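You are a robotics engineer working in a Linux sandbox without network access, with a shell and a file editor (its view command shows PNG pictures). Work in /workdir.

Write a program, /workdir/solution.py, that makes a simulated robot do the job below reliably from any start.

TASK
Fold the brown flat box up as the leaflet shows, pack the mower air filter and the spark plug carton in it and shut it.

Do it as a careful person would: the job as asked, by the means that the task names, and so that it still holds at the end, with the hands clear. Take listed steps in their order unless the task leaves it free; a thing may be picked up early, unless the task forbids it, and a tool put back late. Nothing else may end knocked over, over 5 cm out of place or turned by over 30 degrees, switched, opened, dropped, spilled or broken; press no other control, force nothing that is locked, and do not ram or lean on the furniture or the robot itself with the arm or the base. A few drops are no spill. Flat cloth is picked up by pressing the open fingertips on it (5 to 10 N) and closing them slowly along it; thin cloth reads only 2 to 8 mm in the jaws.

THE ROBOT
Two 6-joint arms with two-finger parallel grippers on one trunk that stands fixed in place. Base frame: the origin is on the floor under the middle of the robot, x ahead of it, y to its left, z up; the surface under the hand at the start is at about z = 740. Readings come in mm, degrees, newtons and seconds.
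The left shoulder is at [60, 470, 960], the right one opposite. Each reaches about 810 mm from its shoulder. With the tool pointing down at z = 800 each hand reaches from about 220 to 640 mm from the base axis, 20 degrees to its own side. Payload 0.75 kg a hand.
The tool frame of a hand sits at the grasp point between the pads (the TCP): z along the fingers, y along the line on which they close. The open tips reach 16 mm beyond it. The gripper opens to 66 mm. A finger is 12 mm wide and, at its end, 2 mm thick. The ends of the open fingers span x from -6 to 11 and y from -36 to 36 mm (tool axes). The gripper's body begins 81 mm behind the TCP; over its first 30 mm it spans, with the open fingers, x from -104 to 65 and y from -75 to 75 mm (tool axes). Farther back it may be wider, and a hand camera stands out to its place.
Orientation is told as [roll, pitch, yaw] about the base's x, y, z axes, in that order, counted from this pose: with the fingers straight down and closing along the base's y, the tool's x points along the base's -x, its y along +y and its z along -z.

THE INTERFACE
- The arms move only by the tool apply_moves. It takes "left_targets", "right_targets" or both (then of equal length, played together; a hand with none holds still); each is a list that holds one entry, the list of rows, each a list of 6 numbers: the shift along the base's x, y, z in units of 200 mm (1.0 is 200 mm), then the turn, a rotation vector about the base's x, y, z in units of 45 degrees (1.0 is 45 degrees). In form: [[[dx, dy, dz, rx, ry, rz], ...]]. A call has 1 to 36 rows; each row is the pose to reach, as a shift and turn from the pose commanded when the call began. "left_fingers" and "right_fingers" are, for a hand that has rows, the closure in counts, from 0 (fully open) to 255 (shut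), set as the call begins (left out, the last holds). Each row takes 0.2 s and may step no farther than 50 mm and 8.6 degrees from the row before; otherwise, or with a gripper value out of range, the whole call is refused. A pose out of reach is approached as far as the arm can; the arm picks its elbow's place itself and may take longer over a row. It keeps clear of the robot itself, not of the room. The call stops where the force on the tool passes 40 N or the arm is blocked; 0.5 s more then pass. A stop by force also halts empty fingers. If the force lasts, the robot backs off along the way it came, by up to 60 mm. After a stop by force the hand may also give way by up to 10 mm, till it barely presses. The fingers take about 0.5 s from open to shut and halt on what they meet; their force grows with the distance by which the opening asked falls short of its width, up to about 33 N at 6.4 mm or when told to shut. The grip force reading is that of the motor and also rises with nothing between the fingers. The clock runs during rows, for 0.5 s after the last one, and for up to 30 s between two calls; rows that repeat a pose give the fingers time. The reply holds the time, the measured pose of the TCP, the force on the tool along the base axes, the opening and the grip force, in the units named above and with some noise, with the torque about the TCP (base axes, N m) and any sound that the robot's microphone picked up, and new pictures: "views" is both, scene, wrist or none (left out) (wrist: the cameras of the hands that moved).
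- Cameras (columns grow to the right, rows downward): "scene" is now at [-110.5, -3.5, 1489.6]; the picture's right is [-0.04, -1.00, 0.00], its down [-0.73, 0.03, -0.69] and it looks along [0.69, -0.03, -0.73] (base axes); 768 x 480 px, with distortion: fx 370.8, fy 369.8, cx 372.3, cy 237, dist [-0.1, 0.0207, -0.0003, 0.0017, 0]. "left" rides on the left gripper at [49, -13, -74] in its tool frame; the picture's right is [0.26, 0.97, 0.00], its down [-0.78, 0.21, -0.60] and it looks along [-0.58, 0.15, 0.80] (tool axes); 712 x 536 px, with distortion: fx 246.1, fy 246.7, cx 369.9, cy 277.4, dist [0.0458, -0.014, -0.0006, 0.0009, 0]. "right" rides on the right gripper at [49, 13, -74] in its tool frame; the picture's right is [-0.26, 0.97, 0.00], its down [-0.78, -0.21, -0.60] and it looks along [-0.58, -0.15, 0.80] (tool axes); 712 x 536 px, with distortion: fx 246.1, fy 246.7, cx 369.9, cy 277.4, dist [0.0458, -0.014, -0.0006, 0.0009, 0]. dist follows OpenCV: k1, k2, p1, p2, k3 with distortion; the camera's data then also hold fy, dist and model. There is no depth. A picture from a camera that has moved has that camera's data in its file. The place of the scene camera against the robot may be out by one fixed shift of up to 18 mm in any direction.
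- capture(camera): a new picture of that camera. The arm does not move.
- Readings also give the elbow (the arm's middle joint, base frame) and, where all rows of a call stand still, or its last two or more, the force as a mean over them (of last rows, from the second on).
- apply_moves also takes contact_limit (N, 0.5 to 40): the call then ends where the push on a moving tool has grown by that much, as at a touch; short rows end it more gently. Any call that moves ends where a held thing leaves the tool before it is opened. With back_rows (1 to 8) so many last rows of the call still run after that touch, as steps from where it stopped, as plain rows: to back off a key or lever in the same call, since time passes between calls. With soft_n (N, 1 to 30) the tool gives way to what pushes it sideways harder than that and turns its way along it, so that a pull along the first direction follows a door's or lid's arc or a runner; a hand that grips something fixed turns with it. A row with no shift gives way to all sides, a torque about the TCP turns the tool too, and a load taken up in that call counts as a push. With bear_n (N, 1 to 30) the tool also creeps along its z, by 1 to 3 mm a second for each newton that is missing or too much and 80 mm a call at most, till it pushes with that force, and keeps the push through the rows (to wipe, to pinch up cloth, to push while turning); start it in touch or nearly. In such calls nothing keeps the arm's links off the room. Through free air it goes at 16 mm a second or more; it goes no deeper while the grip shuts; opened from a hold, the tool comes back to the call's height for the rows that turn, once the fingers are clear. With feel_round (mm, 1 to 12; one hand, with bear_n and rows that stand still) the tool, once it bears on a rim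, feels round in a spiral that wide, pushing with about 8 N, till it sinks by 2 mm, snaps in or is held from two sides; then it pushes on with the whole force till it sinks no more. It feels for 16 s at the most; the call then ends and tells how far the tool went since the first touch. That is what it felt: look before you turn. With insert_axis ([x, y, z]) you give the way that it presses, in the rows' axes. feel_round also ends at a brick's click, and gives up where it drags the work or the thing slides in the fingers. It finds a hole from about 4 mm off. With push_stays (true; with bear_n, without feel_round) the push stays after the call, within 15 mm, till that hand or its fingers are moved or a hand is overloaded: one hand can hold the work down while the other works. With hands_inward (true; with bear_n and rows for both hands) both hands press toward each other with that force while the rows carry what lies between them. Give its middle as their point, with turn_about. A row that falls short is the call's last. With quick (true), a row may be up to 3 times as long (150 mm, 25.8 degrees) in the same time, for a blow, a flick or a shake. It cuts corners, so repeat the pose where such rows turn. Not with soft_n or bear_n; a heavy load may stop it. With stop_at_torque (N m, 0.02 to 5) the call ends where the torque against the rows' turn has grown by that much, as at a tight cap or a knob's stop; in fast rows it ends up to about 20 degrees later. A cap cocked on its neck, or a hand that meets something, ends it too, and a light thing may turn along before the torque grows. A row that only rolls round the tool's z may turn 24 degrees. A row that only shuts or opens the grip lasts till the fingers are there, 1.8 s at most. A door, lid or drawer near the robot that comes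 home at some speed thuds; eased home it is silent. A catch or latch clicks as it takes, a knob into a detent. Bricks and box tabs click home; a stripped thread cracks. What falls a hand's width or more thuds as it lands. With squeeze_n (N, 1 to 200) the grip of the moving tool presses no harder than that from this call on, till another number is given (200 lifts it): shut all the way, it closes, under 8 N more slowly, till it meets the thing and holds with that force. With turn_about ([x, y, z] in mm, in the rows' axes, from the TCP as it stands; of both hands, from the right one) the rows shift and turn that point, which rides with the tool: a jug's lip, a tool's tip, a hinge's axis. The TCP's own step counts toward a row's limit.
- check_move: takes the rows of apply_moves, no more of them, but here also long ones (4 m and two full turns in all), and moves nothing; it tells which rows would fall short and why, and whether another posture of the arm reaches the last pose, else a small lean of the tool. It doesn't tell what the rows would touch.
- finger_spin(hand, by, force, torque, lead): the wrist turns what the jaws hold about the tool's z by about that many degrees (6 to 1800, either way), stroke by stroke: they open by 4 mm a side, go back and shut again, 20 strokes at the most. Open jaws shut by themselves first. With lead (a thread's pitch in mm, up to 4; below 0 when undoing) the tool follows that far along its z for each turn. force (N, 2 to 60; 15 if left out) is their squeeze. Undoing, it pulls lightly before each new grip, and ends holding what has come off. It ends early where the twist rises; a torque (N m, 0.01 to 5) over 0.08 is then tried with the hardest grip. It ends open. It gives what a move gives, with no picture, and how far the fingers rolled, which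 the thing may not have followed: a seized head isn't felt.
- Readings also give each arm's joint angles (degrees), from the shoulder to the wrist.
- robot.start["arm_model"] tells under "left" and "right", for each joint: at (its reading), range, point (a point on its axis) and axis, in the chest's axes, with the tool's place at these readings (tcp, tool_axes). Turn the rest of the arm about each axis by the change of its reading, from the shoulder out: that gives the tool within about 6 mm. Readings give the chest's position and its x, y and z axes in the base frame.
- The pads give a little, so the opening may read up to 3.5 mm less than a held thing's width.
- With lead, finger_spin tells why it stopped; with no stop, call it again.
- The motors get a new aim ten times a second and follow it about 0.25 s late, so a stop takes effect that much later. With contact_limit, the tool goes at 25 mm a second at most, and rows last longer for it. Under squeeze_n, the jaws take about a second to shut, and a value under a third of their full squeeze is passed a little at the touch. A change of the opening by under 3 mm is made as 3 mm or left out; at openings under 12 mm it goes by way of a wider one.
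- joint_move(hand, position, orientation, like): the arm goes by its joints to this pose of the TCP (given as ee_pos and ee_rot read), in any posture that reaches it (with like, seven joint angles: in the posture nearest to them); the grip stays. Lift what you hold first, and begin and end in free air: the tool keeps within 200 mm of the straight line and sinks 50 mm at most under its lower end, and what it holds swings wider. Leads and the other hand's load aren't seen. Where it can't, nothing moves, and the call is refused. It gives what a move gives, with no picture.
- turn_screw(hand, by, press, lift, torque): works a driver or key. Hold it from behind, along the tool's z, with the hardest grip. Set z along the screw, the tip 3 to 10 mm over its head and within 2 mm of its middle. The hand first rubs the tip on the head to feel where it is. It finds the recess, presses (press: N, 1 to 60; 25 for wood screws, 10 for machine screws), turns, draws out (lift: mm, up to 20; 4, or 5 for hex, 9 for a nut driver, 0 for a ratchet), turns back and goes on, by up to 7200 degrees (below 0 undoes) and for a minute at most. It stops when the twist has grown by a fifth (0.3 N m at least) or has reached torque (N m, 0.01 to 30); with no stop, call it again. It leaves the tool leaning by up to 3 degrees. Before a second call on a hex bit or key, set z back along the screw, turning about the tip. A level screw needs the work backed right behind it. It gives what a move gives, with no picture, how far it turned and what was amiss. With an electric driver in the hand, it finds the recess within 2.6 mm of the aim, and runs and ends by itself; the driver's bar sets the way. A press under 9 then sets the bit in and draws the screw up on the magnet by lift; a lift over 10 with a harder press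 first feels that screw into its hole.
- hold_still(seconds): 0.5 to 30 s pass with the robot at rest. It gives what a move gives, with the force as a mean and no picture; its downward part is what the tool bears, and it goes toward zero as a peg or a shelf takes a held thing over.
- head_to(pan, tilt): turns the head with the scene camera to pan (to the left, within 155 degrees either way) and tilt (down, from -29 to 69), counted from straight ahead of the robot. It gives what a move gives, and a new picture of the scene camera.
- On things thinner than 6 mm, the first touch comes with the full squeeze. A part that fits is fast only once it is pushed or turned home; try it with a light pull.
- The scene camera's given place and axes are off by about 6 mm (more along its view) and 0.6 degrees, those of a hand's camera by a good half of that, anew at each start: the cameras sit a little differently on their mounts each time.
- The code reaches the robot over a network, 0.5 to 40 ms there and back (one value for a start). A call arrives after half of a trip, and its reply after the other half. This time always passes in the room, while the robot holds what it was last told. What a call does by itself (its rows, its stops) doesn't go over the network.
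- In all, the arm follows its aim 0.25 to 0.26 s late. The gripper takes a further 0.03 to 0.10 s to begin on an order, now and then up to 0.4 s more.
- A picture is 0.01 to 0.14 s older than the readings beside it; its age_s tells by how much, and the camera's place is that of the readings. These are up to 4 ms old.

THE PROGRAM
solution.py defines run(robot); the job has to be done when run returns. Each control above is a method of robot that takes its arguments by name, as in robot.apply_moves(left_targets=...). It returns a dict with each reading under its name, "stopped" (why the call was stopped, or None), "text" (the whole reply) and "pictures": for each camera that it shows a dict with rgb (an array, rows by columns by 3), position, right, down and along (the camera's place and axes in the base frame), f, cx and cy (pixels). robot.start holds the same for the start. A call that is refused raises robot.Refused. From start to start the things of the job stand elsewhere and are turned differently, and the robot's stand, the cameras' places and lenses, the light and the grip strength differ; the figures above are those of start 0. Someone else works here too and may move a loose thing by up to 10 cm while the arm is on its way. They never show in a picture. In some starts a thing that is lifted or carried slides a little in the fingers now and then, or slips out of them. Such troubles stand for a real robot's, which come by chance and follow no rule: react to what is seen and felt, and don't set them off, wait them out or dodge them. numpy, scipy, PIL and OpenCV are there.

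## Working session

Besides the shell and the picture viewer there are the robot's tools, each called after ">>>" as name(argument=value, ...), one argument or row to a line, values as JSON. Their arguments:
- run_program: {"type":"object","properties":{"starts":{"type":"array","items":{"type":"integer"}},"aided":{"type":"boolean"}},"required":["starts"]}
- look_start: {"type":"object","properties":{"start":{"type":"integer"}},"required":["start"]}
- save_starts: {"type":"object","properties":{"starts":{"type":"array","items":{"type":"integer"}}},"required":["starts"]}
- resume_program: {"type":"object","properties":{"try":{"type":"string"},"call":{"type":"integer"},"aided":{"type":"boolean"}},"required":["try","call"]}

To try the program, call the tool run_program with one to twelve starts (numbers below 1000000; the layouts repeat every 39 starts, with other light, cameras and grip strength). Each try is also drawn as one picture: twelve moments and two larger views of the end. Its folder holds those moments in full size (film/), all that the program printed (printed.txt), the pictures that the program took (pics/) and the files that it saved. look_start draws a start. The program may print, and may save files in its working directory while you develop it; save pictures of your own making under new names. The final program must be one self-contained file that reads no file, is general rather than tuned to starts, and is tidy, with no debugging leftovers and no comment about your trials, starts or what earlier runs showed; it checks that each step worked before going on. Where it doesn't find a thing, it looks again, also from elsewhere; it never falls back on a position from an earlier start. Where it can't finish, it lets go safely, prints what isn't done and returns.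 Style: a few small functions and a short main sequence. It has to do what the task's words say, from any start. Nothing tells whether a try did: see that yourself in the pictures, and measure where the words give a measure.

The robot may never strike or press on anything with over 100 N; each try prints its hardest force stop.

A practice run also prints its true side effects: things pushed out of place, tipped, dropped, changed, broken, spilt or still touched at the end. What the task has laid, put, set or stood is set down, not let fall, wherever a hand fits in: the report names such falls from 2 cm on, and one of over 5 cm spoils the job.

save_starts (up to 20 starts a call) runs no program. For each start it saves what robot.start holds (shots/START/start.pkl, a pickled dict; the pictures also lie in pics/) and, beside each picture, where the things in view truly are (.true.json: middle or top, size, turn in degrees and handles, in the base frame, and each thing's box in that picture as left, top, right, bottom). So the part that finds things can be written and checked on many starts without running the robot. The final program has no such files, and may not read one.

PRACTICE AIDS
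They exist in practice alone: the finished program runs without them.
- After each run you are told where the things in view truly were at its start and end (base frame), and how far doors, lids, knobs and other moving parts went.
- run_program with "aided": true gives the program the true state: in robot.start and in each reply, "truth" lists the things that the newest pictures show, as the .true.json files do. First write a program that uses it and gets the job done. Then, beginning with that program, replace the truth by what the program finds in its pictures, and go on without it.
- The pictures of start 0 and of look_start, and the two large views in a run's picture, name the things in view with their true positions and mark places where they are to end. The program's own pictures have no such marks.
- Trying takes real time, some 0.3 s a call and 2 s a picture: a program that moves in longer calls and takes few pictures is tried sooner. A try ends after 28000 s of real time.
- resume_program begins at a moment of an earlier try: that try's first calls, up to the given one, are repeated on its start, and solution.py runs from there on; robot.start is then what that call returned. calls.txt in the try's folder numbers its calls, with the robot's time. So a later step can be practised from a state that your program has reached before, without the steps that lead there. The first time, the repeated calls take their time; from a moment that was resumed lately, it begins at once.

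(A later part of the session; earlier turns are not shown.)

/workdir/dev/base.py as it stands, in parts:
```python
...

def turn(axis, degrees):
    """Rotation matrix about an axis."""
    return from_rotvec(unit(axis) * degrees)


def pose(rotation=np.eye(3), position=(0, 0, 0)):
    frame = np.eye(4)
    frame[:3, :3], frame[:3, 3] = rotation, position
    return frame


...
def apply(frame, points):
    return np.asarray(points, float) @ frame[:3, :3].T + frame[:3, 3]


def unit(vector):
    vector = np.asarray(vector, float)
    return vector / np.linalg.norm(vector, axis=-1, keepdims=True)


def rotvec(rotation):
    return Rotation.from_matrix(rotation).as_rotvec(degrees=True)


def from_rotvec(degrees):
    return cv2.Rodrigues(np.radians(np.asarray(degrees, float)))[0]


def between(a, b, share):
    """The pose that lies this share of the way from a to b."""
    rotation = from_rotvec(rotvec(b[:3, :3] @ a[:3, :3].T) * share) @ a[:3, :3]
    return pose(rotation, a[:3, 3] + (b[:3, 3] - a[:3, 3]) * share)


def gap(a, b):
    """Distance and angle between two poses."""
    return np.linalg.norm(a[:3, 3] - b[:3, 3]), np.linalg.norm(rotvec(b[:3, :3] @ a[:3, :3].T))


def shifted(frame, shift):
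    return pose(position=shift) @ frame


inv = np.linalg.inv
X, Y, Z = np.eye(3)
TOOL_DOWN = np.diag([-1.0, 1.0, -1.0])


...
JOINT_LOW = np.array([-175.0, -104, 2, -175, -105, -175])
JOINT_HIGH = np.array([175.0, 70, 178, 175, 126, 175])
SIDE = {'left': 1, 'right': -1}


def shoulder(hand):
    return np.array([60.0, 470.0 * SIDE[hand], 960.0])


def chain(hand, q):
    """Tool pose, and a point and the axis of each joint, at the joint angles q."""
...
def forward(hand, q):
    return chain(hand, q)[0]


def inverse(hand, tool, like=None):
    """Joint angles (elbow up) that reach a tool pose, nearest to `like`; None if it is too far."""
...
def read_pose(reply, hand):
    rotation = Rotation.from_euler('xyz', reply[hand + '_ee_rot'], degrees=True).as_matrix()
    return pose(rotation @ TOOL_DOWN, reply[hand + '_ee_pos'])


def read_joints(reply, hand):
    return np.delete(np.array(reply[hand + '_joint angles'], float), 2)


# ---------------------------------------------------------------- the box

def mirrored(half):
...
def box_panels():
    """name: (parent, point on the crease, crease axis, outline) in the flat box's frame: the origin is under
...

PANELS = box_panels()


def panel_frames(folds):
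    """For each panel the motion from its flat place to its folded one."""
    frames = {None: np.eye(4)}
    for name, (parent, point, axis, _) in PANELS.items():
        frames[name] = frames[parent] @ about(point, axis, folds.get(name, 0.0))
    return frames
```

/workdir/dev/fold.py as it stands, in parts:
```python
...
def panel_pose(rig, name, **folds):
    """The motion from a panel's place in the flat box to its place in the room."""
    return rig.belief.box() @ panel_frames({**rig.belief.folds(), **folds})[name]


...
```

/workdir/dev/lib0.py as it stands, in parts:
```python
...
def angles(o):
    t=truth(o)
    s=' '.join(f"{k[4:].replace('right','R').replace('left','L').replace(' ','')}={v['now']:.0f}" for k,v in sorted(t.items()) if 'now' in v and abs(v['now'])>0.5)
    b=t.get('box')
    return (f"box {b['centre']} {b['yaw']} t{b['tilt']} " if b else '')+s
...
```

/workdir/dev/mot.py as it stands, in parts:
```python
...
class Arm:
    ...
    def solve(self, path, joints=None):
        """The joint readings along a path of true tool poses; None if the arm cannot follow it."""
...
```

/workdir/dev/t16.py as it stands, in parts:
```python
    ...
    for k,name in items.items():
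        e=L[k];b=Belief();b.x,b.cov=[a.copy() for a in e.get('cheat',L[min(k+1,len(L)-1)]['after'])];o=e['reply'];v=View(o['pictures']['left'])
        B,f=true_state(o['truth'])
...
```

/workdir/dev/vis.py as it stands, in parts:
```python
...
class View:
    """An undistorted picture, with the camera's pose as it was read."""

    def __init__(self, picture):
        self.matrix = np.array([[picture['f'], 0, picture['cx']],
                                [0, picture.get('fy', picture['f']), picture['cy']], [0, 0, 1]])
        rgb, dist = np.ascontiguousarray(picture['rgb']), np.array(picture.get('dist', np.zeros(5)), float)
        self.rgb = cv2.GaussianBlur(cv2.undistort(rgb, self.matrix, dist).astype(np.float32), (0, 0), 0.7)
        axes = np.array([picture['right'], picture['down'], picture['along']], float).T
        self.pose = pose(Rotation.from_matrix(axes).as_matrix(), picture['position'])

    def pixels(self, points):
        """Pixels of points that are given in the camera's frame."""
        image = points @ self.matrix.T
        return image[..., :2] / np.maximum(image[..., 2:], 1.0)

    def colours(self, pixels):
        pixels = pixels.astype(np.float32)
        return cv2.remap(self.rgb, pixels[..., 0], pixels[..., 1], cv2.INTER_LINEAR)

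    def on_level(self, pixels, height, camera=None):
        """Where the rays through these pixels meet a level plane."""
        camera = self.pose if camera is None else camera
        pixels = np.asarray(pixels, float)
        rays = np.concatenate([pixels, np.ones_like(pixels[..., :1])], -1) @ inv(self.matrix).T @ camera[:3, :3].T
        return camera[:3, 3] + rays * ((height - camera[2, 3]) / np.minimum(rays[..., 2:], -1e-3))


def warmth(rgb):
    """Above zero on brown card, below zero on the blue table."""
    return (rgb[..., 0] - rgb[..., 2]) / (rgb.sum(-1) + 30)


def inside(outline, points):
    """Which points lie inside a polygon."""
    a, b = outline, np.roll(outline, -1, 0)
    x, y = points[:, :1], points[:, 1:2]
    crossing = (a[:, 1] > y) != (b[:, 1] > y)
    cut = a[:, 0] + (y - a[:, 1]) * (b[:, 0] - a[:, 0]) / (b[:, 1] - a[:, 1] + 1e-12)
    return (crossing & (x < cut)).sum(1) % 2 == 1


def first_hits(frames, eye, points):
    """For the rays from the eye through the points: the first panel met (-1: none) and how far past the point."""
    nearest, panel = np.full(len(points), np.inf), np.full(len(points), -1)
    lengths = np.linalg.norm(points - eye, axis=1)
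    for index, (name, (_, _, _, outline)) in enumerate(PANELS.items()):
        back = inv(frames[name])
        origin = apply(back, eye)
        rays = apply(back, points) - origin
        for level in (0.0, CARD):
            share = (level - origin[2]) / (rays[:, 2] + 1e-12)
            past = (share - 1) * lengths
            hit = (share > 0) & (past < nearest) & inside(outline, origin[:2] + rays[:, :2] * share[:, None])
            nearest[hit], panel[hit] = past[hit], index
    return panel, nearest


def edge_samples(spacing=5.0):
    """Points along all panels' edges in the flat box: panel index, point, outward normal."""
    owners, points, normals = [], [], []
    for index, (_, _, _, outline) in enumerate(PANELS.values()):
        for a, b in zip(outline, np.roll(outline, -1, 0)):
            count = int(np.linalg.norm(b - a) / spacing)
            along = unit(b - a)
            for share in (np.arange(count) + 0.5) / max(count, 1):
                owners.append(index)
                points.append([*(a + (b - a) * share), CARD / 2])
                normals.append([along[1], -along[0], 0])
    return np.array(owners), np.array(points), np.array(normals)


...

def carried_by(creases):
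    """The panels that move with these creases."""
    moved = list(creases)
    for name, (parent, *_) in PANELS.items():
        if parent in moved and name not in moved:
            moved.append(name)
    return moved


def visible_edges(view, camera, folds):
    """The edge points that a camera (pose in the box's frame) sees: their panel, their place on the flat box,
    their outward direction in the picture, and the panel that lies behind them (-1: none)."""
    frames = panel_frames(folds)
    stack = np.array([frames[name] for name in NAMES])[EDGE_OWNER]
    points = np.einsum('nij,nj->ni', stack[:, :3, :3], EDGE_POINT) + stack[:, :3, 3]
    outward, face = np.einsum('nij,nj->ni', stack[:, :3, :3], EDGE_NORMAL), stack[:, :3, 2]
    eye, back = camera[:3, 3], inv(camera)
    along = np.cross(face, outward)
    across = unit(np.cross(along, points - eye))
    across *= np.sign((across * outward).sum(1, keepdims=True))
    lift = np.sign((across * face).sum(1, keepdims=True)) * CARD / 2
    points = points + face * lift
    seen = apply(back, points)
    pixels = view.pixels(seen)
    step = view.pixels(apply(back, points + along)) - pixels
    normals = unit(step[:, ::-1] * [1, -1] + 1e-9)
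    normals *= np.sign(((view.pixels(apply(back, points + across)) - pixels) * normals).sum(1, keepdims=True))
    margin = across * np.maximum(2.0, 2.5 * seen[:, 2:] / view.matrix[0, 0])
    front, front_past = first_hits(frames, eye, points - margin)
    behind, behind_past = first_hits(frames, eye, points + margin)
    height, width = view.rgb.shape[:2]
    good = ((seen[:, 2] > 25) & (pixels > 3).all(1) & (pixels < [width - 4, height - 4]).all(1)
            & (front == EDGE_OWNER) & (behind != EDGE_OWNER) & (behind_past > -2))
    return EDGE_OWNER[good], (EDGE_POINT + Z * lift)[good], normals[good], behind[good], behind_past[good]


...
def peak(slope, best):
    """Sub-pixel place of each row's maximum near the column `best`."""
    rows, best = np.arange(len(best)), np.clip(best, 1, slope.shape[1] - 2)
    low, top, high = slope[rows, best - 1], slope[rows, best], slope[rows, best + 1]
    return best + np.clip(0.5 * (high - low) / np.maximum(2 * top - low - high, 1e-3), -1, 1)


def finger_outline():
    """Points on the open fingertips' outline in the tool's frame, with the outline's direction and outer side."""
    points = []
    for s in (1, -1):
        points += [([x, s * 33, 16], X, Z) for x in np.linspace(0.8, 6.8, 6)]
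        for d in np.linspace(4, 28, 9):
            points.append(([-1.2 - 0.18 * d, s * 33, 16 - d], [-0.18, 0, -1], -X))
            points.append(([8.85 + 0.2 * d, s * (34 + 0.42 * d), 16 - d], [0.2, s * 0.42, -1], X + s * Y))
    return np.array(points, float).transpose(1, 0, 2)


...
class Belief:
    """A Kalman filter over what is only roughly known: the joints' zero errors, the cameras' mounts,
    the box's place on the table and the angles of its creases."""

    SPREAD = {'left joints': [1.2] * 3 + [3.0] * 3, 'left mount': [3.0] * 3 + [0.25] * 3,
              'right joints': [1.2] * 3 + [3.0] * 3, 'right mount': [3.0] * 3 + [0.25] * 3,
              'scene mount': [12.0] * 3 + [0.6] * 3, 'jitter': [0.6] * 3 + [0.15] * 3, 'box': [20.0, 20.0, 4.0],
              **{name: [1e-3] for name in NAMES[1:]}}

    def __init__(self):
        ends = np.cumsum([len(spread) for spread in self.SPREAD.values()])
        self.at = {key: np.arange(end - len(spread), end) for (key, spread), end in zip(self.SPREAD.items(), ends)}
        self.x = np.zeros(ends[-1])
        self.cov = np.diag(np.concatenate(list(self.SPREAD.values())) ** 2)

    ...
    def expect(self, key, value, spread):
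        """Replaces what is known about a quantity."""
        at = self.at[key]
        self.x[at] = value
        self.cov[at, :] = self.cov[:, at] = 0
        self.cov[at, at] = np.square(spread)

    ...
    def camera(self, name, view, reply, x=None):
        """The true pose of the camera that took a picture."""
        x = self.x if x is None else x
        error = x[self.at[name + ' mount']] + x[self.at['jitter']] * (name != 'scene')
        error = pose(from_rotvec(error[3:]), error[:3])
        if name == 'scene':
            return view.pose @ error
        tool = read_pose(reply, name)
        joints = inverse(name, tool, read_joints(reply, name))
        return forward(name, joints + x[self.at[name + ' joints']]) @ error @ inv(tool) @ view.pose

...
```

```bash
mkdir -p /workdir/src && cd /workdir/src && 
python3 - <<'E'
s=open('../dev/base.py').read()
head='''"""Folds the flat mailer box, packs the air filter and the spark plug carton in it and shuts it.

The box is followed with a model of its panels that is fitted to the pictures. The same fit calibrates the arms,
whose readings are some degrees off. Lengths are in mm, angles in degrees and forces in newtons.
"""
import itertools
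import re
from collections import namedtuple

import cv2
import numpy as np
from scipy.optimize import least_squares
from scipy.spatial.transform import Rotation

TABLE = 740.0
CARD = 3.0
X, Y, Z = np.eye(3)
inv = np.linalg.inv


class Trouble(Exception):
    """A step did not work and cannot be mended."""


# ---------------------------------------------------------------- geometry

def sind(degrees):
    return np.sin(np.radians(degrees))


def cosd(degrees):
    return np.cos(np.radians(degrees))


'''
s=head+s[s.index('def turn('):]
s=s.replace('''inv = np.linalg.inv
X, Y, Z = np.eye(3)
TOOL_DOWN = np.diag([-1.0, 1.0, -1.0])
''','''def on_table(x, y, yaw):
    return pose(turn(Z, yaw), [x, y, TABLE])


def tool_frame(pointing, jaw):
    """The tool's turn with the fingers along `pointing` and its y as near to `jaw` as can be."""
    z = unit(pointing)
    y = unit(jaw - z * (z @ jaw))
    return pose(np.array([np.cross(y, z), y, z]).T)


def placed(frame, local, point):
    """The pose, turned as `frame`, that puts a point of the tool on a place."""
    return pose(frame[:3, :3], np.asarray(point, float) - frame[:3, :3] @ local)
''')
s=s.replace('''SIDE = {'left': 1, 'right': -1}
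''','''SIDE = {'left': 1, 'right': -1}
TOOL_DOWN = np.diag([-1.0, 1.0, -1.0])
PAD = np.array([3.8, 0, 16])  # the middle of the shut fingers' end, in the tool's frame
HAND_CORNERS = np.array([*itertools.product((-28, 28), (-75, 75), (-81, -111)),
                         *itertools.product((65,), (-26, 26), (-70, -100)),
                         *itertools.product((-104,), (-23, 23), (-95, -160))], float)
TRUNK = 192.0  # no part of a hand may come nearer to the robot than this x
''')
s=s.replace('''PANELS = box_panels()
''','''PANELS = box_panels()
CREASES = list(PANELS)[1:]
''')
s+='''

def carried_by(creases):
    """The panels that move with these creases."""
    moved = list(creases)
    for name, (parent, *_) in PANELS.items():
        if parent in moved and name not in moved:
            moved.append(name)
    return moved


def crease_frame(name, along=0.0):
    """A frame on a flat panel's crease, in the box's frame: x points out over the panel, z up."""
    _, point, axis, _ = PANELS[name]
    outward = np.cross(Z, axis)
    return pose(np.array([outward, np.cross(Z, outward), Z]).T, point + np.abs(axis) * along)


def on_card(name, y, **folds):
    """A point (box frame) on a panel's outer face, in the middle of the box's width, from its y on the flat box."""
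    return apply(panel_frames(folds)[name], [0, y, 0])
'''
open('a_base.py','w').write(s)
E
cat > b_vis.py <<'E'


# ---------------------------------------------------------------- seeing the box

class View:
    """An undistorted picture, with the camera's pose as it was read."""

    def __init__(self, camera, reply):
        picture = reply['pictures'][camera]
        self.name, self.reply = camera, reply
        self.matrix = np.array([[picture['f'], 0, picture['cx']],
                                [0, picture.get('fy', picture['f']), picture['cy']], [0, 0, 1]])
        rgb, dist = np.ascontiguousarray(picture['rgb']), np.array(picture.get('dist', np.zeros(5)), float)
        self.rgb = cv2.GaussianBlur(cv2.undistort(rgb, self.matrix, dist).astype(np.float32), (0, 0), 0.7)
        axes = np.array([picture['right'], picture['down'], picture['along']], float).T
        self.pose = pose(Rotation.from_matrix(axes).as_matrix(), picture['position'])

    def pixels(self, camera, points):
        """The pixels of points, which are given in the same frame as the camera's pose."""
        image = apply(inv(camera), points) @ self.matrix.T
        return image[..., :2] / np.maximum(image[..., 2:], 1.0)

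    def colours(self, pixels):
        pixels = pixels.astype(np.float32)
        return cv2.remap(self.rgb, pixels[..., 0], pixels[..., 1], cv2.INTER_LINEAR)

    def profiles(self, pixels, normals, offsets):
        """The colours along short lines across edges."""
        return self.colours(pixels[:, None] + normals[:, None] * np.asarray(offsets, float)[:, None])

    def plan(self, camera, height, cell):
        """The picture as a plan of a level plane over the table, and the base x, y of each of its cells."""
        grid = np.stack(np.meshgrid(np.arange(60, 800, cell), np.arange(-520, 700, cell), indexing='ij'), -1)
        return self.colours(self.pixels(camera, np.dstack([grid, np.full(grid.shape[:2], height)]))), grid


def warmth(rgb):
    """Above zero on brown card, below zero on the blue table."""
    return (rgb[..., 0] - rgb[..., 2]) / (rgb.sum(-1) + 30)


def is_card(rgb):
    return (warmth(rgb) > 0.06) & (rgb.sum(-1) > 70)


def is_table(rgb):
    return (warmth(rgb) < -0.02) & (rgb.sum(-1) > 110)


def inside(outline, points):
    """Which points lie inside a polygon."""
    a, b = outline, np.roll(outline, -1, 0)
    x, y = points[:, :1], points[:, 1:2]
    crossing = (a[:, 1] > y) != (b[:, 1] > y)
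    cut = a[:, 0] + (y - a[:, 1]) * (b[:, 0] - a[:, 0]) / (b[:, 1] - a[:, 1] + 1e-12)
    return (crossing & (x < cut)).sum(1) % 2 == 1


def first_hits(frames, eye, points):
    """For the rays from the eye through the points: the first panel met (-1: none) and how far past the point."""
    nearest, panel = np.full(len(points), np.inf), np.full(len(points), -1)
    lengths = np.linalg.norm(points - eye, axis=1)
    for index, (name, (_, _, _, outline)) in enumerate(PANELS.items()):
        back = inv(frames[name])
        origin = apply(back, eye)
        rays = apply(back, points) - origin
        for level in (0.0, CARD):
            share = (level - origin[2]) / (rays[:, 2] + 1e-12)
            past = (share - 1) * lengths
            hit = (share > 0) & (past < nearest) & inside(outline, origin[:2] + rays[:, :2] * share[:, None])
            nearest[hit], panel[hit] = past[hit], index
    return panel, nearest


def edge_samples(spacing=5.0):
    """Points along all panels' edges in the flat box: panel index, point, outward normal."""
    owners, points, normals = [], [], []
    for index, (_, _, _, outline) in enumerate(PANELS.values()):
        for a, b in zip(outline, np.roll(outline, -1, 0)):
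            count = int(np.linalg.norm(b - a) / spacing)
            along = unit(b - a)
            for share in (np.arange(count) + 0.5) / max(count, 1):
                owners.append(index)
                points.append([*(a + (b - a) * share), CARD / 2])
                normals.append([along[1], -along[0], 0])
    return np.array(owners), np.array(points), np.array(normals)


EDGE_OWNER, EDGE_POINT, EDGE_NORMAL = edge_samples()
Edges = namedtuple('Edges', 'owners flat pixels normals outer')


def folded(owners, flat, folds):
    """Where points of the flat box's panels lie when it is folded."""
    frames = panel_frames(folds)
    stack = np.array([frames[name] for name in PANELS])[owners]
    return np.einsum('nij,nj->ni', stack[:, :3, :3], flat) + stack[:, :3, 3]


def visible_edges(view, camera, folds):
    """The edge points that a camera (pose in the box's frame) sees: their panel, their place on the flat box,
    their pixel, their outward direction in the picture, and whether they belong to the box's outline."""
    points, eye, frames = folded(EDGE_OWNER, EDGE_POINT, folds), camera[:3, 3], panel_frames(folds)
    outward, face = (folded(EDGE_OWNER, EDGE_POINT + step, folds) - points for step in (EDGE_NORMAL, Z))
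    along = np.cross(face, outward)
    across = unit(np.cross(along, points - eye))
    across *= np.sign((across * outward).sum(1, keepdims=True))
    lift = np.sign((across * face).sum(1, keepdims=True)) * CARD / 2
    points = points + face * lift
    pixels, depth = view.pixels(camera, points), (points - eye) @ camera[:3, 2:3]
    normals = unit((view.pixels(camera, points + along) - pixels)[:, ::-1] * [1, -1] + 1e-9)
    normals *= np.sign(((view.pixels(camera, points + across) - pixels) * normals).sum(1, keepdims=True))
    margin = across * np.maximum(2.0, 2.5 * depth / view.matrix[0, 0])
    front, _ = first_hits(frames, eye, points - margin)
    behind, past = first_hits(frames, eye, points + margin)
    height, width = view.rgb.shape[:2]
    good = ((depth[:, 0] > 25) & (pixels > 3).all(1) & (pixels < [width - 4, height - 4]).all(1)
            & (front == EDGE_OWNER) & (behind != EDGE_OWNER) & (past > -2))
    return Edges(*(part[good] for part in (EDGE_OWNER, EDGE_POINT + Z * lift, pixels, normals, behind < 0)))


def peak(slope, best):
    """Sub-pixel place of each row's maximum near the column `best`."""
    rows, best = np.arange(len(best)), np.clip(best, 1, slope.shape[1] - 2)
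    low, top, high = slope[rows, best - 1], slope[rows, best], slope[rows, best + 1]
    return best + np.clip(0.5 * (high - low) / np.maximum(2 * top - low - high, 1e-3), -1, 1)


def find_outline(view, edges, reach):
    """How many pixels along each normal the card ends and the table begins (nan where that is not seen)."""
    offsets = np.arange(-reach - 5, reach + 6.0)
    rgb = view.profiles(edges.pixels, edges.normals, offsets)
    signal = rgb[..., 0] - rgb[..., 2]
    slope = signal[:, 4:-6] - signal[:, 6:-4]
    likely = is_card(rgb[:, 2:-8]) & is_table(rgb[:, 8:-2]) & (rgb[:, 10:].sum(-1) > 110)
    score = np.where(likely, slope / (1 + (offsets[5:-5] / reach) ** 2), 0)
    return np.where(score.max(1) > 4, peak(slope, score.argmax(1)) - reach, np.nan)


def support(view, camera, folds):
    """For each edge point of a box folded like this: up to 1 where a picture shows an edge, -1 where it contradicts."""
    edges = visible_edges(view, camera, folds)
    if not len(edges.pixels):
        return np.zeros(0)
    rgb = view.profiles(edges.pixels, edges.normals, [-3, -1, 1, 3])
    warm, light, card, table = warmth(rgb), np.log(rgb.sum(-1) + 30), is_card(rgb), is_table(rgb)
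    wrong = table[:, 0] | np.where(edges.outer, card[:, 3], table[:, 3])
    step = np.abs(light[:, 1] - light[:, 2]) + 3 * np.abs(warm[:, 1] - warm[:, 2])
    return np.where(wrong, -1, np.tanh(step / 0.3) * (card[:, 0] | card[:, 1]))


def search_box(view, camera, folds, cell=4.0, half=105):
    """Rough x, y and turn of a box that is folded like this, wherever it is in a picture; None if it is not there."""
    rgb, grid = view.plan(camera, TABLE + CARD, cell)
    evidence = np.pad((is_card(rgb) & (rgb.sum(-1) > 150)).astype(np.float32) - is_table(rgb), half)
    frames, eye, best = panel_frames(folds), camera[:3, 3] - [370, 120, TABLE], (0.4, None)
    for yaw in range(-180, 180, 3):
        shape = np.zeros((2 * half + 1,) * 2, np.uint8)
        for name, (_, _, _, outline) in PANELS.items():
            rays = apply(pose(turn(Z, yaw)) @ frames[name], np.pad(outline, ((0, 0), (0, 1)))) - eye
            corners = (eye - rays * eye[2] / rays[:, 2:])[:, 1::-1] / cell + half
            cv2.fillPoly(shape, [np.round(corners).astype(np.int32)], 1)
        stencil = 2.0 * shape - cv2.dilate(shape, np.ones((7, 7), np.uint8))
        score = cv2.matchTemplate(evidence, stencil.astype(np.float32), cv2.TM_CCORR) / shape.sum()
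        if score.max() > best[0]:
            best = (score.max(), [*grid[np.unravel_index(score.argmax(), score.shape)], yaw])
    return best[1]


def finger_outline():
    """Points on the open fingertips' outline in the tool's frame, with the outline's direction and outer side."""
    points = []
    for s in (1, -1):
        points += [([x, s * 33, 16], X, Z) for x in np.linspace(0.8, 6.8, 6)]
        for d in np.linspace(4, 28, 9):
            points.append(([-1.2 - 0.18 * d, s * 33, 16 - d], [-0.18, 0, -1], -X))
            points.append(([8.85 + 0.2 * d, s * (34 + 0.42 * d), 16 - d], [0.2, s * 0.42, -1], X + s * Y))
    return np.array(points, float).transpose(1, 0, 2)


def mount_shift(view):
    """How far a hand's camera sits from its nominal mount, from where it sees the open fingertips; None if unclear."""
    points, along, outward = finger_outline()
    mount, shift = inv(read_pose(view.reply, view.name)) @ view.pose, np.zeros(3)

    def pixels(shift, extra=0):
        return view.pixels(mount, points + extra - shift)

    for reach in (22, 14, 8, 4, 4):
        start = pixels(shift)
        normals = unit((pixels(shift, along) - start)[:, ::-1] * [1, -1])
        normals *= np.sign(((pixels(shift, outward) - start) * normals).sum(1, keepdims=True))
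        light = view.profiles(start, normals, np.arange(-reach - 1, reach + 2)).sum(-1)
        slope = light[:, 2:] - light[:, :-2]
        best = (slope / (light[:, 1:-1] + 100)).argmax(1)
        target = start + normals * (peak(slope, best) - reach)[:, None]
        fit = least_squares(lambda x: np.r_[((pixels(x) - target) * normals).sum(1), x / 6], shift, loss='soft_l1')
        shift = fit.x
    return shift if np.median(np.abs(fit.fun)) < 1.3 else None


class Belief:
    """A Kalman filter over what is only roughly known: the joints' zero errors, the cameras' mounts,
    the box's place on the table and the angles of its creases."""

    SURE = 1e-3
    SPREAD = {'left joints': [1.2] * 3 + [3.0] * 3, 'left mount': [3.0] * 3 + [0.25] * 3,
              'right joints': [1.2] * 3 + [3.0] * 3, 'right mount': [3.0] * 3 + [0.25] * 3,
              'scene mount': [12.0] * 3 + [0.6] * 3, 'jitter': [0.6] * 3 + [0.15] * 3, 'box': [20.0, 20.0, 4.0],
              **dict.fromkeys(CREASES, [SURE])}

    def __init__(self):
        ends = np.cumsum([len(spread) for spread in self.SPREAD.values()])
        self.at = {key: np.arange(end - len(spread), end) for (key, spread), end in zip(self.SPREAD.items(), ends)}
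        self.forget()

    def forget(self):
        self.cov = np.diag(np.concatenate(list(self.SPREAD.values())) ** 2)
        self.x = np.zeros(len(self.cov))

    def __getitem__(self, key):
        values = self.x[self.at[key]]
        return values[0] if len(values) == 1 else values

    def expect(self, key, value, spread):
        """Replaces what is known about a quantity."""
        at = self.at[key]
        self.x[at] = value
        self.cov[at, :] = self.cov[:, at] = 0
        self.cov[at, at] = np.square(spread)

    def loosen(self, key, spread):
        self.cov[self.at[key], self.at[key]] += np.square(spread)

    def box(self, x=None):
        return on_table(*(self.x if x is None else x)[self.at['box']])

    def folds(self, x=None):
        return {name: (self.x if x is None else x)[self.at[name][0]] for name in CREASES}

    def panel(self, name):
        """The motion from a panel's place in the flat box to its place in the room."""
        return self.box() @ panel_frames(self.folds())[name]

    def camera(self, view, x=None):
        """The true pose of the camera that took a picture."""
        x, name = self.x if x is None else x, view.name
        error = x[self.at[name + ' mount']] + x[self.at['jitter']] * (name != 'scene')
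        error = pose(from_rotvec(error[3:]), error[:3])
        if name == 'scene':
            return view.pose @ error
        joints = read_joints(view.reply, name) + x[self.at[name + ' joints']]
        return forward(name, joints) @ error @ inv(read_pose(view.reply, name)) @ view.pose

    def scores(self, views, **folds):
        """The support that the pictures give to each edge point, with some creases at other angles."""
        return np.concatenate([support(view, inv(self.box()) @ self.camera(view), {**self.folds(), **folds})
                               for view in views])

    def suits(self, views):
        """Whether the pictures show the box as it is believed to be."""
        scores = self.scores(views)
        return (scores > 0.4).sum() > max(50, 3 * (scores < 0).sum())

    def scan(self, views, choices):
        """Tries the given angles on some creases, and expects those that suit the pictures best."""
        def merit(folds):
            return self.scores(views, **folds).sum() - 0.04 * sum(abs(self[name] - folds[name]) for name in folds)

        options = [dict(zip(choices, angles)) for angles in itertools.product(*choices.values())]
        for name, angle in max(options, key=merit).items():
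            self.expect(name, angle, 2.5)

    def measure(self, view, x, reach, skip):
        """For the outline's points that a picture shows within `reach` mm of where the state x puts them:
        how many pixels off they are, how that changes with the state, and the reach in pixels."""
        camera = inv(self.box(x)) @ self.camera(view, x)
        edges = visible_edges(view, camera, self.folds(x))
        if not len(edges.pixels):
            return np.zeros(0), np.zeros((0, len(x))), np.zeros(0)
        distance = np.median(np.linalg.norm(edges.flat - camera[:3, 3], axis=1))
        reach = max(2, round(reach * view.matrix[0, 0] / distance))
        offsets, slopes = find_outline(view, edges, reach), np.zeros((len(edges.pixels), len(x)))
        for i in np.flatnonzero(np.diag(self.cov) > 2 * self.SURE ** 2):
            near = x + np.eye(len(x))[i] * 0.01
            points = folded(edges.owners, edges.flat, self.folds(near))
            pixels = view.pixels(inv(self.box(near)) @ self.camera(view, near), points)
            slopes[:, i] = ((pixels - edges.pixels) * edges.normals).sum(1) / 0.01
        found = edges.outer & ~np.isnan(offsets) & ~np.isin(np.array(list(PANELS))[edges.owners], skip)
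        return offsets[found], slopes[found], np.full(found.sum(), reach)

    def update(self, views, reaches, skip=()):
        """Fits the box's outline, but for the panels in `skip`, to pictures, looking ever less far for it."""
        self.expect('jitter', 0.0, self.SPREAD['jitter'])
        prior, x = inv(self.cov), self.x.copy()
        for reach in reaches:
            offsets, slopes, spans = map(np.concatenate, zip(*(self.measure(view, x, reach, skip) for view in views)))
            step = np.zeros(len(x))
            for scale in spans / np.arange(1, 6)[:, None]:
                weight = 1 / (1 + ((offsets - slopes @ step) / scale) ** 2) ** 2 / (scale + 1) ** 2
                information = prior + slopes.T @ (slopes * weight[:, None])
                step = np.linalg.solve(information, slopes.T @ (weight * offsets) + prior @ (self.x - x))
            x = x + step
        self.x, self.cov = x, inv(information)
E
python3 - <<'E'
s=open('/workdir/src/a_base.py').read()
s=s.replace('''def read_joints(reply, hand):
    return np.delete(np.array(reply[hand + '_joint angles'], float), 2)
''','''def read_joints(reply, hand):
    """The joint readings, refined by the tool's pose, which is read more finely."""
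    rough = np.delete(np.array(reply[hand + '_joint angles'], float), 2)
    fine = inverse(hand, read_pose(reply, hand), rough)
    return rough if fine is None else fine
''')
open('/workdir/src/a_base.py','w').write(s)
E
cat > c_mot.py <<'E'


# ---------------------------------------------------------------- moving

COMPLIANCE = np.array([0.37, 0.2, 0.22, 0.6, 0.4, 0.6])  # degrees that each joint gives for 1 N m
CLEAR = TABLE + 110  # a height for the fingertips that clears the box while its lid lies flat
OVERVIEW = TABLE + 170  # a height for the fingertips from which the hand's camera sees the box well


def joint_torques(hand, joints, force, point=(0, 0, 0), torque=(0, 0, 0)):
    """The torque (N m) on each joint from a force at a point of the tool, and from a torque on it."""
    tool, points, axes = chain(hand, joints)
    return np.cross(axes, apply(tool, point) - points) @ force / 1000 + axes @ torque


def gravity(hand, joints):
    """Roughly the torque (N m) that the arm's weight puts on each joint."""
    tool, points, axes = chain(hand, joints)
    masses = ((0.8, (points[0] + points[2]) / 2, 1), (0.9, (points[2] + points[3]) / 2, 2),
              (0.9, apply(tool, [-10, 0, -110]), 5))
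    return np.array([sum(mass * np.cross(centre - points[j], -Z) @ axes[j] / 102
                         for mass, centre, last in masses if j <= last) for j in range(6)])


def jacobian(hand, joints):
    """The tool's shift (base axes) and turn (its own axes) for one degree of each joint."""
    tool, points, axes = chain(hand, joints)
    return np.vstack([np.radians(np.cross(axes, tool[:3, 3] - points)).T, (axes @ tool[:3, :3]).T])


def tip(opening, finger):
    """The end of one finger (-1 or 1) in the tool's frame."""
    return PAD + Y * finger * (opening / 2 + 2)


def raised(tool, height=CLEAR):
    return shifted(tool, Z * max(0.0, height - apply(tool, PAD)[2]))


def home(hand):
    return pose(TOOL_DOWN, [340, 400 * SIDE[hand], 1000])


def bearing(force):
    """The options of a move that keeps pressing straight down."""
    return dict(press=force, bear_n=force, push_stays=True, insert_axis=[0, 0, -1])


def sample(start, waypoints, speed):
    """Poses, one for each row, along straight lines through the waypoints at `speed` mm a row, easing in at the end."""
    corners = [start, *waypoints]
    lengths = [max(d / speed, a / min(5.5, speed * 0.5), 1e-6) for d, a in map(gap, corners, corners[1:])]
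    marks = np.r_[0, np.cumsum(lengths)]
    easing = [d / speed for d in (1.5, 5, 12, 24) if d / speed < min(1.6, marks[-1] * 0.8) and speed > 3]
    steady = marks[-1] - max(easing, default=0)
    times = np.r_[np.linspace(0, steady, int(np.ceil(steady)) + 1)[1:], marks[-1] - np.array([0, *easing][-2::-1])]
    legs = np.clip(np.searchsorted(marks, times) - 1, 0, len(lengths) - 1)
    return [between(corners[i], corners[i + 1], (t - marks[i]) / lengths[i]) for i, t in zip(legs, times)]


class Arm:
    """One arm. Its joints come to rest off their command, by a bias, a sag under the arm's weight and a play from
    friction. A Kalman filter learns these, and the error of `aim`, the commanded pose; the rows make up for them."""

    def __init__(self, hand, belief, reply):
        self.hand, self.belief, self.contact, self.carrying = hand, belief, PAD, False
        self.lag = np.array([[-0.1, 0, 0, 0, -0.1, 0], [0, 0.2, 0.06, 0.6, 0.3, 0], [0.15, 1.0, 0.45, 0.2, 0.2, 0.2]])
        self.cov = np.diag(np.r_[[0.1, 0.3, 0.3, 0.1, 0.1, 0.1], [0, 0.05, 0.08, 0.2, 0.2, 0],
                                 [0.05, 0.2, 0.15, 0.07, 0.07, 0.07], np.zeros(6)] ** 2)
        self.read(reply)
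        self.restart()

    def read(self, reply):
        hand = self.hand
        self.joints, self.opening = read_joints(reply, hand), reply[hand + '_grip_width']
        self.strain = joint_torques(hand, self.joints, reply[hand + '_contact_force'], torque=reply[hand + '_torque'])

    def restart(self):
        """At the start and after a stop, the command is known only from where the arm stands and how it strains."""
        self.wanted, self.way, self.travel, self.press = self.joints, np.zeros(6), np.zeros(6), 0.0
        behind = (self.lag * self.causes(self.joints)).sum(0) + COMPLIANCE * self.strain
        self.aim = forward(self.hand, self.joints - behind)
        self.cov[18:, :] = self.cov[:, 18:] = 0
        self.cov[18:, 18:] = np.diag([2.5, 2.5, 3, 0.5, 0.5, 0.3]) ** 2

    def causes(self, joints):
        return np.array([np.ones(6), gravity(self.hand, joints), -self.way * max(0.45, 1 - self.press / 30)])

    def tool(self):
        """Where the tool truly is."""
        return forward(self.hand, self.joints + self.belief[self.hand + ' joints'])

    def goal(self):
        """Where the tool was last asked to be."""
        return forward(self.hand, self.wanted + self.belief[self.hand + ' joints'])

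    def reading(self, tool, like=None, margin=3.0):
        """The joint readings at a true tool pose; None if it is out of the joints' range."""
        zero = self.belief[self.hand + ' joints']
        joints = inverse(self.hand, tool, None if like is None else like + zero)
        if joints is not None and (JOINT_LOW + margin < joints - zero).all() and (joints - zero < JOINT_HIGH - margin).all():
            return joints - zero
        return None

    def reaches(self, *tools):
        """Whether the arm can take all these poses with room to spare."""
        return all(self.reading(tool, margin=12) is not None and apply(tool, HAND_CORNERS)[:, 0].min() > TRUNK
                   for tool in tools)

    def course(self, waypoints, speed):
        """The joint readings, one for each row, along a path of true tool poses."""
        course = [self.wanted]
        for tool in sample(self.goal(), waypoints, speed):
            joints = self.reading(tool, course[-1])
            if joints is None or np.abs(joints - course[-1]).max() > 30:
                raise Trouble(f'the {self.hand} arm cannot follow its path at {tool[:3, 3].round()}')
            course.append(joints)
        return course[1:]

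    def rows(self, course, press):
        """The rows for a course of joint readings, while the point `contact` bears down with `press` newtons."""
        start, rows = self.aim, []
        for joints in course:
            step = joints - self.wanted
            self.travel = np.where(step * self.travel >= 0, self.travel + step, step)
            self.way = np.clip(self.way + step / 0.12, -1, 1)
            self.cov[range(6), range(6)] += np.array([1, 6, 6, 2, 3, 2]) ** 2 * 1e-4 * min(np.abs(step[:5]).max(), 3)
            self.wanted = joints
            self.press += np.clip(press - self.press, -8, 5)
            give = COMPLIANCE * joint_torques(self.hand, joints, -Z * self.press, self.contact)
            aim = forward(self.hand, joints + give - (self.lag * self.causes(joints)).sum(0))
            distance, angle = gap(self.aim, aim)
            self.aim = between(self.aim, aim, 1 / max(1, distance / 49, angle / 8.4))
            rows.append([*(self.aim[:3, 3] - start[:3, 3]) / 200, *rotvec(self.aim[:3, :3] @ start[:3, :3].T) / 45])
        return rows

    def learn(self):
        """After a move through free air: learns from the joints that moved how far they trail."""
        moved = (np.abs(self.way) == 1) & (np.abs(self.travel) > 0.2)
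        sent, causes = inverse(self.hand, self.aim, self.joints), self.causes(self.joints)
        if sent is None or not moved.any():
            return
        slopes = np.hstack([*map(np.diag, causes), np.linalg.pinv(jacobian(self.hand, sent))])[moved]
        surprise = (self.joints - sent - (self.lag * causes).sum(0))[moved]
        gain = self.cov @ slopes.T @ inv(slopes @ self.cov @ slopes.T + np.eye(moved.sum()) * 0.07 ** 2)
        change = gain @ surprise
        self.cov -= gain @ slopes @ self.cov
        self.lag += change[:18].reshape(3, 6)
        self.lag[2] = np.clip(self.lag[2], 0.05, 2.0)
        self.aim = shifted(self.aim @ pose(from_rotvec(change[21:])), change[18:21])


class Rig:
    """The robot with what is known about it and about the box."""

    def __init__(self, robot):
        self.robot, self.reply, self.belief, self.clicks = robot, robot.start, Belief(), 0
        self.arms = {hand: Arm(hand, self.belief, robot.start) for hand in SIDE}
        self.left, self.right = self.arms.values()

    def take(self, reply):
        self.reply = reply
        self.clicks += str(reply.get('heard')).count('click')
        for arm in self.arms.values():
            arm.read(reply)

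    def view(self, camera):
        return View(camera, {**self.reply, **self.robot.capture(camera=camera)})

    def wait(self, seconds):
        self.take(self.robot.hold_still(seconds=seconds))

    def play(self, hand, course, fingers=None, free=True, press=0.0, **options):
        """Plays a course of joint readings. Returns False if it was stopped."""
        arm, slips = self.arms[hand], 0
        course = course + course[-1:] * max(1, int(abs(press - arm.press) / 5) + 2 - len(course))
        if fingers is not None:
            options[hand + '_fingers'] = int(round(255 * (1 - fingers / 66)))
        while course:
            self.take(self.robot.apply_moves(**{hand + '_targets': [arm.rows(course[:36], press)]}, **options))
            stop, played = self.reply['stopped'] or '', 36
            if stop or 'out of reach' in self.reply['text']:
                arm.restart()
                row = re.search(r'row (\d+).*left the tool', stop)
                if not row or arm.carrying or slips > 2:
                    return False
                played, slips, arm.press = max(int(row[1]) - 1, 0), slips + 1, press  # card slid off a finger
            course = course[played:]
        if free and not press:
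            arm.learn()
        return True

    def move(self, hand, *waypoints, speed=28.0, settle=None, **options):
        """Moves the tool through true poses; with `settle`, goes on until it is that near to the last one."""
        arm = self.arms[hand]
        course = arm.course(waypoints, speed)
        done = self.play(hand, course, **options)
        for _ in range(4 if done and settle else 0):
            if gap(arm.tool(), arm.goal())[0] < settle:
                break
            arm.wanted = arm.joints
            self.play(hand, course[-1:])
        return done

    def swing(self, hand, tool, *onward, **options):
        """Goes to a pose in free air by turning each joint evenly, never below its lower end; then straight on."""
        start, end = self.arms[hand].wanted + self.belief[hand + ' joints'], inverse(hand, tool)
        if end is None:
            raise Trouble(f'the {hand} arm cannot reach {tool[:3, 3].round()}')
        path = [forward(hand, start + (end - start) * share) for share in np.linspace(0, 1, 11)]
        floor = min(apply(path[0], PAD)[2], apply(tool, PAD)[2])
        return self.move(hand, *[raised(step, floor) for step in path[1:]], *onward, **options)

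    def park(self, *hands):
        for hand in hands:
            if gap(self.arms[hand].goal(), home(hand))[0] > 20:
                self.swing(hand, home(hand))

    def bear(self, hand, tool, contact, force, opening):
        """Sets a point of the tool down on what lies under it at this pose, and bears on it."""
        self.arms[hand].contact = contact
        self.swing(hand, raised(tool), shifted(tool, Z * 30), fingers=opening)
        self.move(hand, shifted(tool, Z * 6), settle=2.0)
        self.move(hand, tool, speed=3, free=False)
        self.move(hand, tool, press=force)

    def lift_off(self, hand, height=45.0):
        """Ends a press by going straight up."""
        self.move(hand, shifted(self.arms[hand].goal(), Z * height), speed=10, free=False)
        self.arms[hand].restart()
E
cat > d_cal.py <<'E'


# ---------------------------------------------------------------- finding the box and getting to know the arms

def survey_poses(rig, hand):
    """Tool poses of varied lean and roll from which the hand's camera sees the flat box."""
    middle = apply(rig.belief.box(), [0, 20 + 50 * SIDE[hand], 0])
    heading = unit((middle - shoulder(hand)) * [1, 1, 0])
    across = np.cross(Z, heading)
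    for lean, swing, roll in ((10, 0, 20), (45, 25, -50), (20, -25, 70), (35, 0, 0), (5, 15, -20)):
        pointing = turn(heading, swing * SIDE[hand]) @ turn(across, -lean) @ -Z
        frame = tool_frame(pointing, turn(Z, roll * SIDE[hand]) @ across)
        sight = frame[:3, :3] @ unit([-0.25, 0, 1])
        place = middle - sight * 130 / -sight[2]
        place[0] = np.clip(place[0], 290 + 120 * pointing[0], 440)
        for _ in range(40):
            joints = inverse(hand, shifted(frame, place))
            if joints is not None and joints[2] > 40:
                yield shifted(frame, place)
                break
            place = place + unit((shoulder(hand) - place) * [0.3, 1, 0]) * 10


def calibrate(rig, hand):
    """Learns an arm's zero errors and its camera's mount from pictures of the flat box."""
    shift = mount_shift(rig.view(hand))
    if shift is not None:
        rig.belief.expect(hand + ' mount', [*shift, 0, 0, 0], [0.7, 0.7, 1.0, 0.25, 0.25, 0.25])
    suited = 0
    for count, tool in enumerate(survey_poses(rig, hand)):
        try:
            rig.move(hand, tool)
        except Trouble:
            continue
        views = [rig.view(hand)]
        rig.belief.update(views, (38, 24, 12, 6, 3, 3) if count < 3 else (12, 6, 3, 3))
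        suited += rig.belief.suits(views)
    rig.move(hand, home(hand))
    return suited >= 3


def survey(rig):
    """Finds the flat box and learns the arms' and cameras' errors from it. It must lie still all the while."""
    belief = rig.belief
    rig.park(*SIDE)
    for pan, tilt in ((3, 54), (3, 52), (15, 54), (-10, 48)):
        belief.forget()
        view = View('scene', rig.robot.head_to(pan=pan, tilt=tilt))
        place = search_box(view, view.pose, {})
        if place is None:
            continue
        belief.expect('box', place, [20, 20, 4])
        belief.update([view], (28, 18, 12, 7, 7))
        if all(calibrate(rig, hand) and belief.suits([rig.view('scene')]) for hand in SIDE):
            for key in ('left joints', 'left mount', 'right joints', 'right mount'):
                belief.expect(key, belief[key], belief.SURE)
            return
    raise Trouble('the flat box is not found')


def refit(belief, views, choices):
    """Fits the box to pictures, choosing among the given angles for some creases; says whether the result suits."""
    belief.loosen('box', [8, 8, 2.5])
    belief.update(views, (24, 14, 8, 4, 3), skip=carried_by(choices))
    if choices:
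        belief.scan(views, choices)
        belief.loosen('box', [1.5, 1.5, 0.5])
        belief.update(views, (4, 3, 3))
    return belief.suits(views)


def watch(rig, hand=None, choices=None):
    """Follows the box with the scene camera and a hand's camera. If it is not where it was, searches the table."""
    belief, choices = rig.belief, choices or {}
    known = belief.x.copy(), belief.cov.copy()
    for attempt in range(3):
        views = [rig.view(camera) for camera in ('scene', hand) if camera]
        for search in (False, True):
            belief.x, belief.cov = (part.copy() for part in known)
            if search:
                place = search_box(views[0], belief.camera(views[0]), belief.folds())
                belief.expect('box', belief['box'] if place is None else place, [8, 8, 3])
            if refit(belief, views, choices):
                return
        belief.x, belief.cov = (part.copy() for part in known)
        if hand:
            rig.move(hand, between(rig.arms[hand].goal(), home(hand), 0.4 + 0.6 * attempt))
    raise Trouble('the box is not found again')
E
```

```text
(no output)
```

```bash
cd /workdir; cat > tmp/crop.py <<'E'
import json,cv2,numpy as np
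ims=[]
for s in range(0,39,1):
    T=json.load(open(f'shots/{s}/pics/000_scene.true.json'))['things'];im=cv2.imread(f'shots/{s}/pics/000_scene.png')
    for t in T:
        if t['name'] in('mower air filter','spark plug carton'):
            l,u,r,b=t['box'];cx,cy=(l+r)//2,(u+b)//2
            c=im[max(cy-30,0):cy+30,cx-32:cx+32];c=cv2.resize(c,(128,120),interpolation=cv2.INTER_CUBIC);cv2.putText(c,str(s),(2,12),0,0.4,(255,255,255));ims.append(c)
while len(ims)%12: ims.append(ims[0]*0)
cv2.imwrite('tmp/v.png',np.vstack([np.hstack(ims[i:i+12]) for i in range(0,len(ims),12)]))
E
python3 tmp/crop.py
```

```text
(no output)
```

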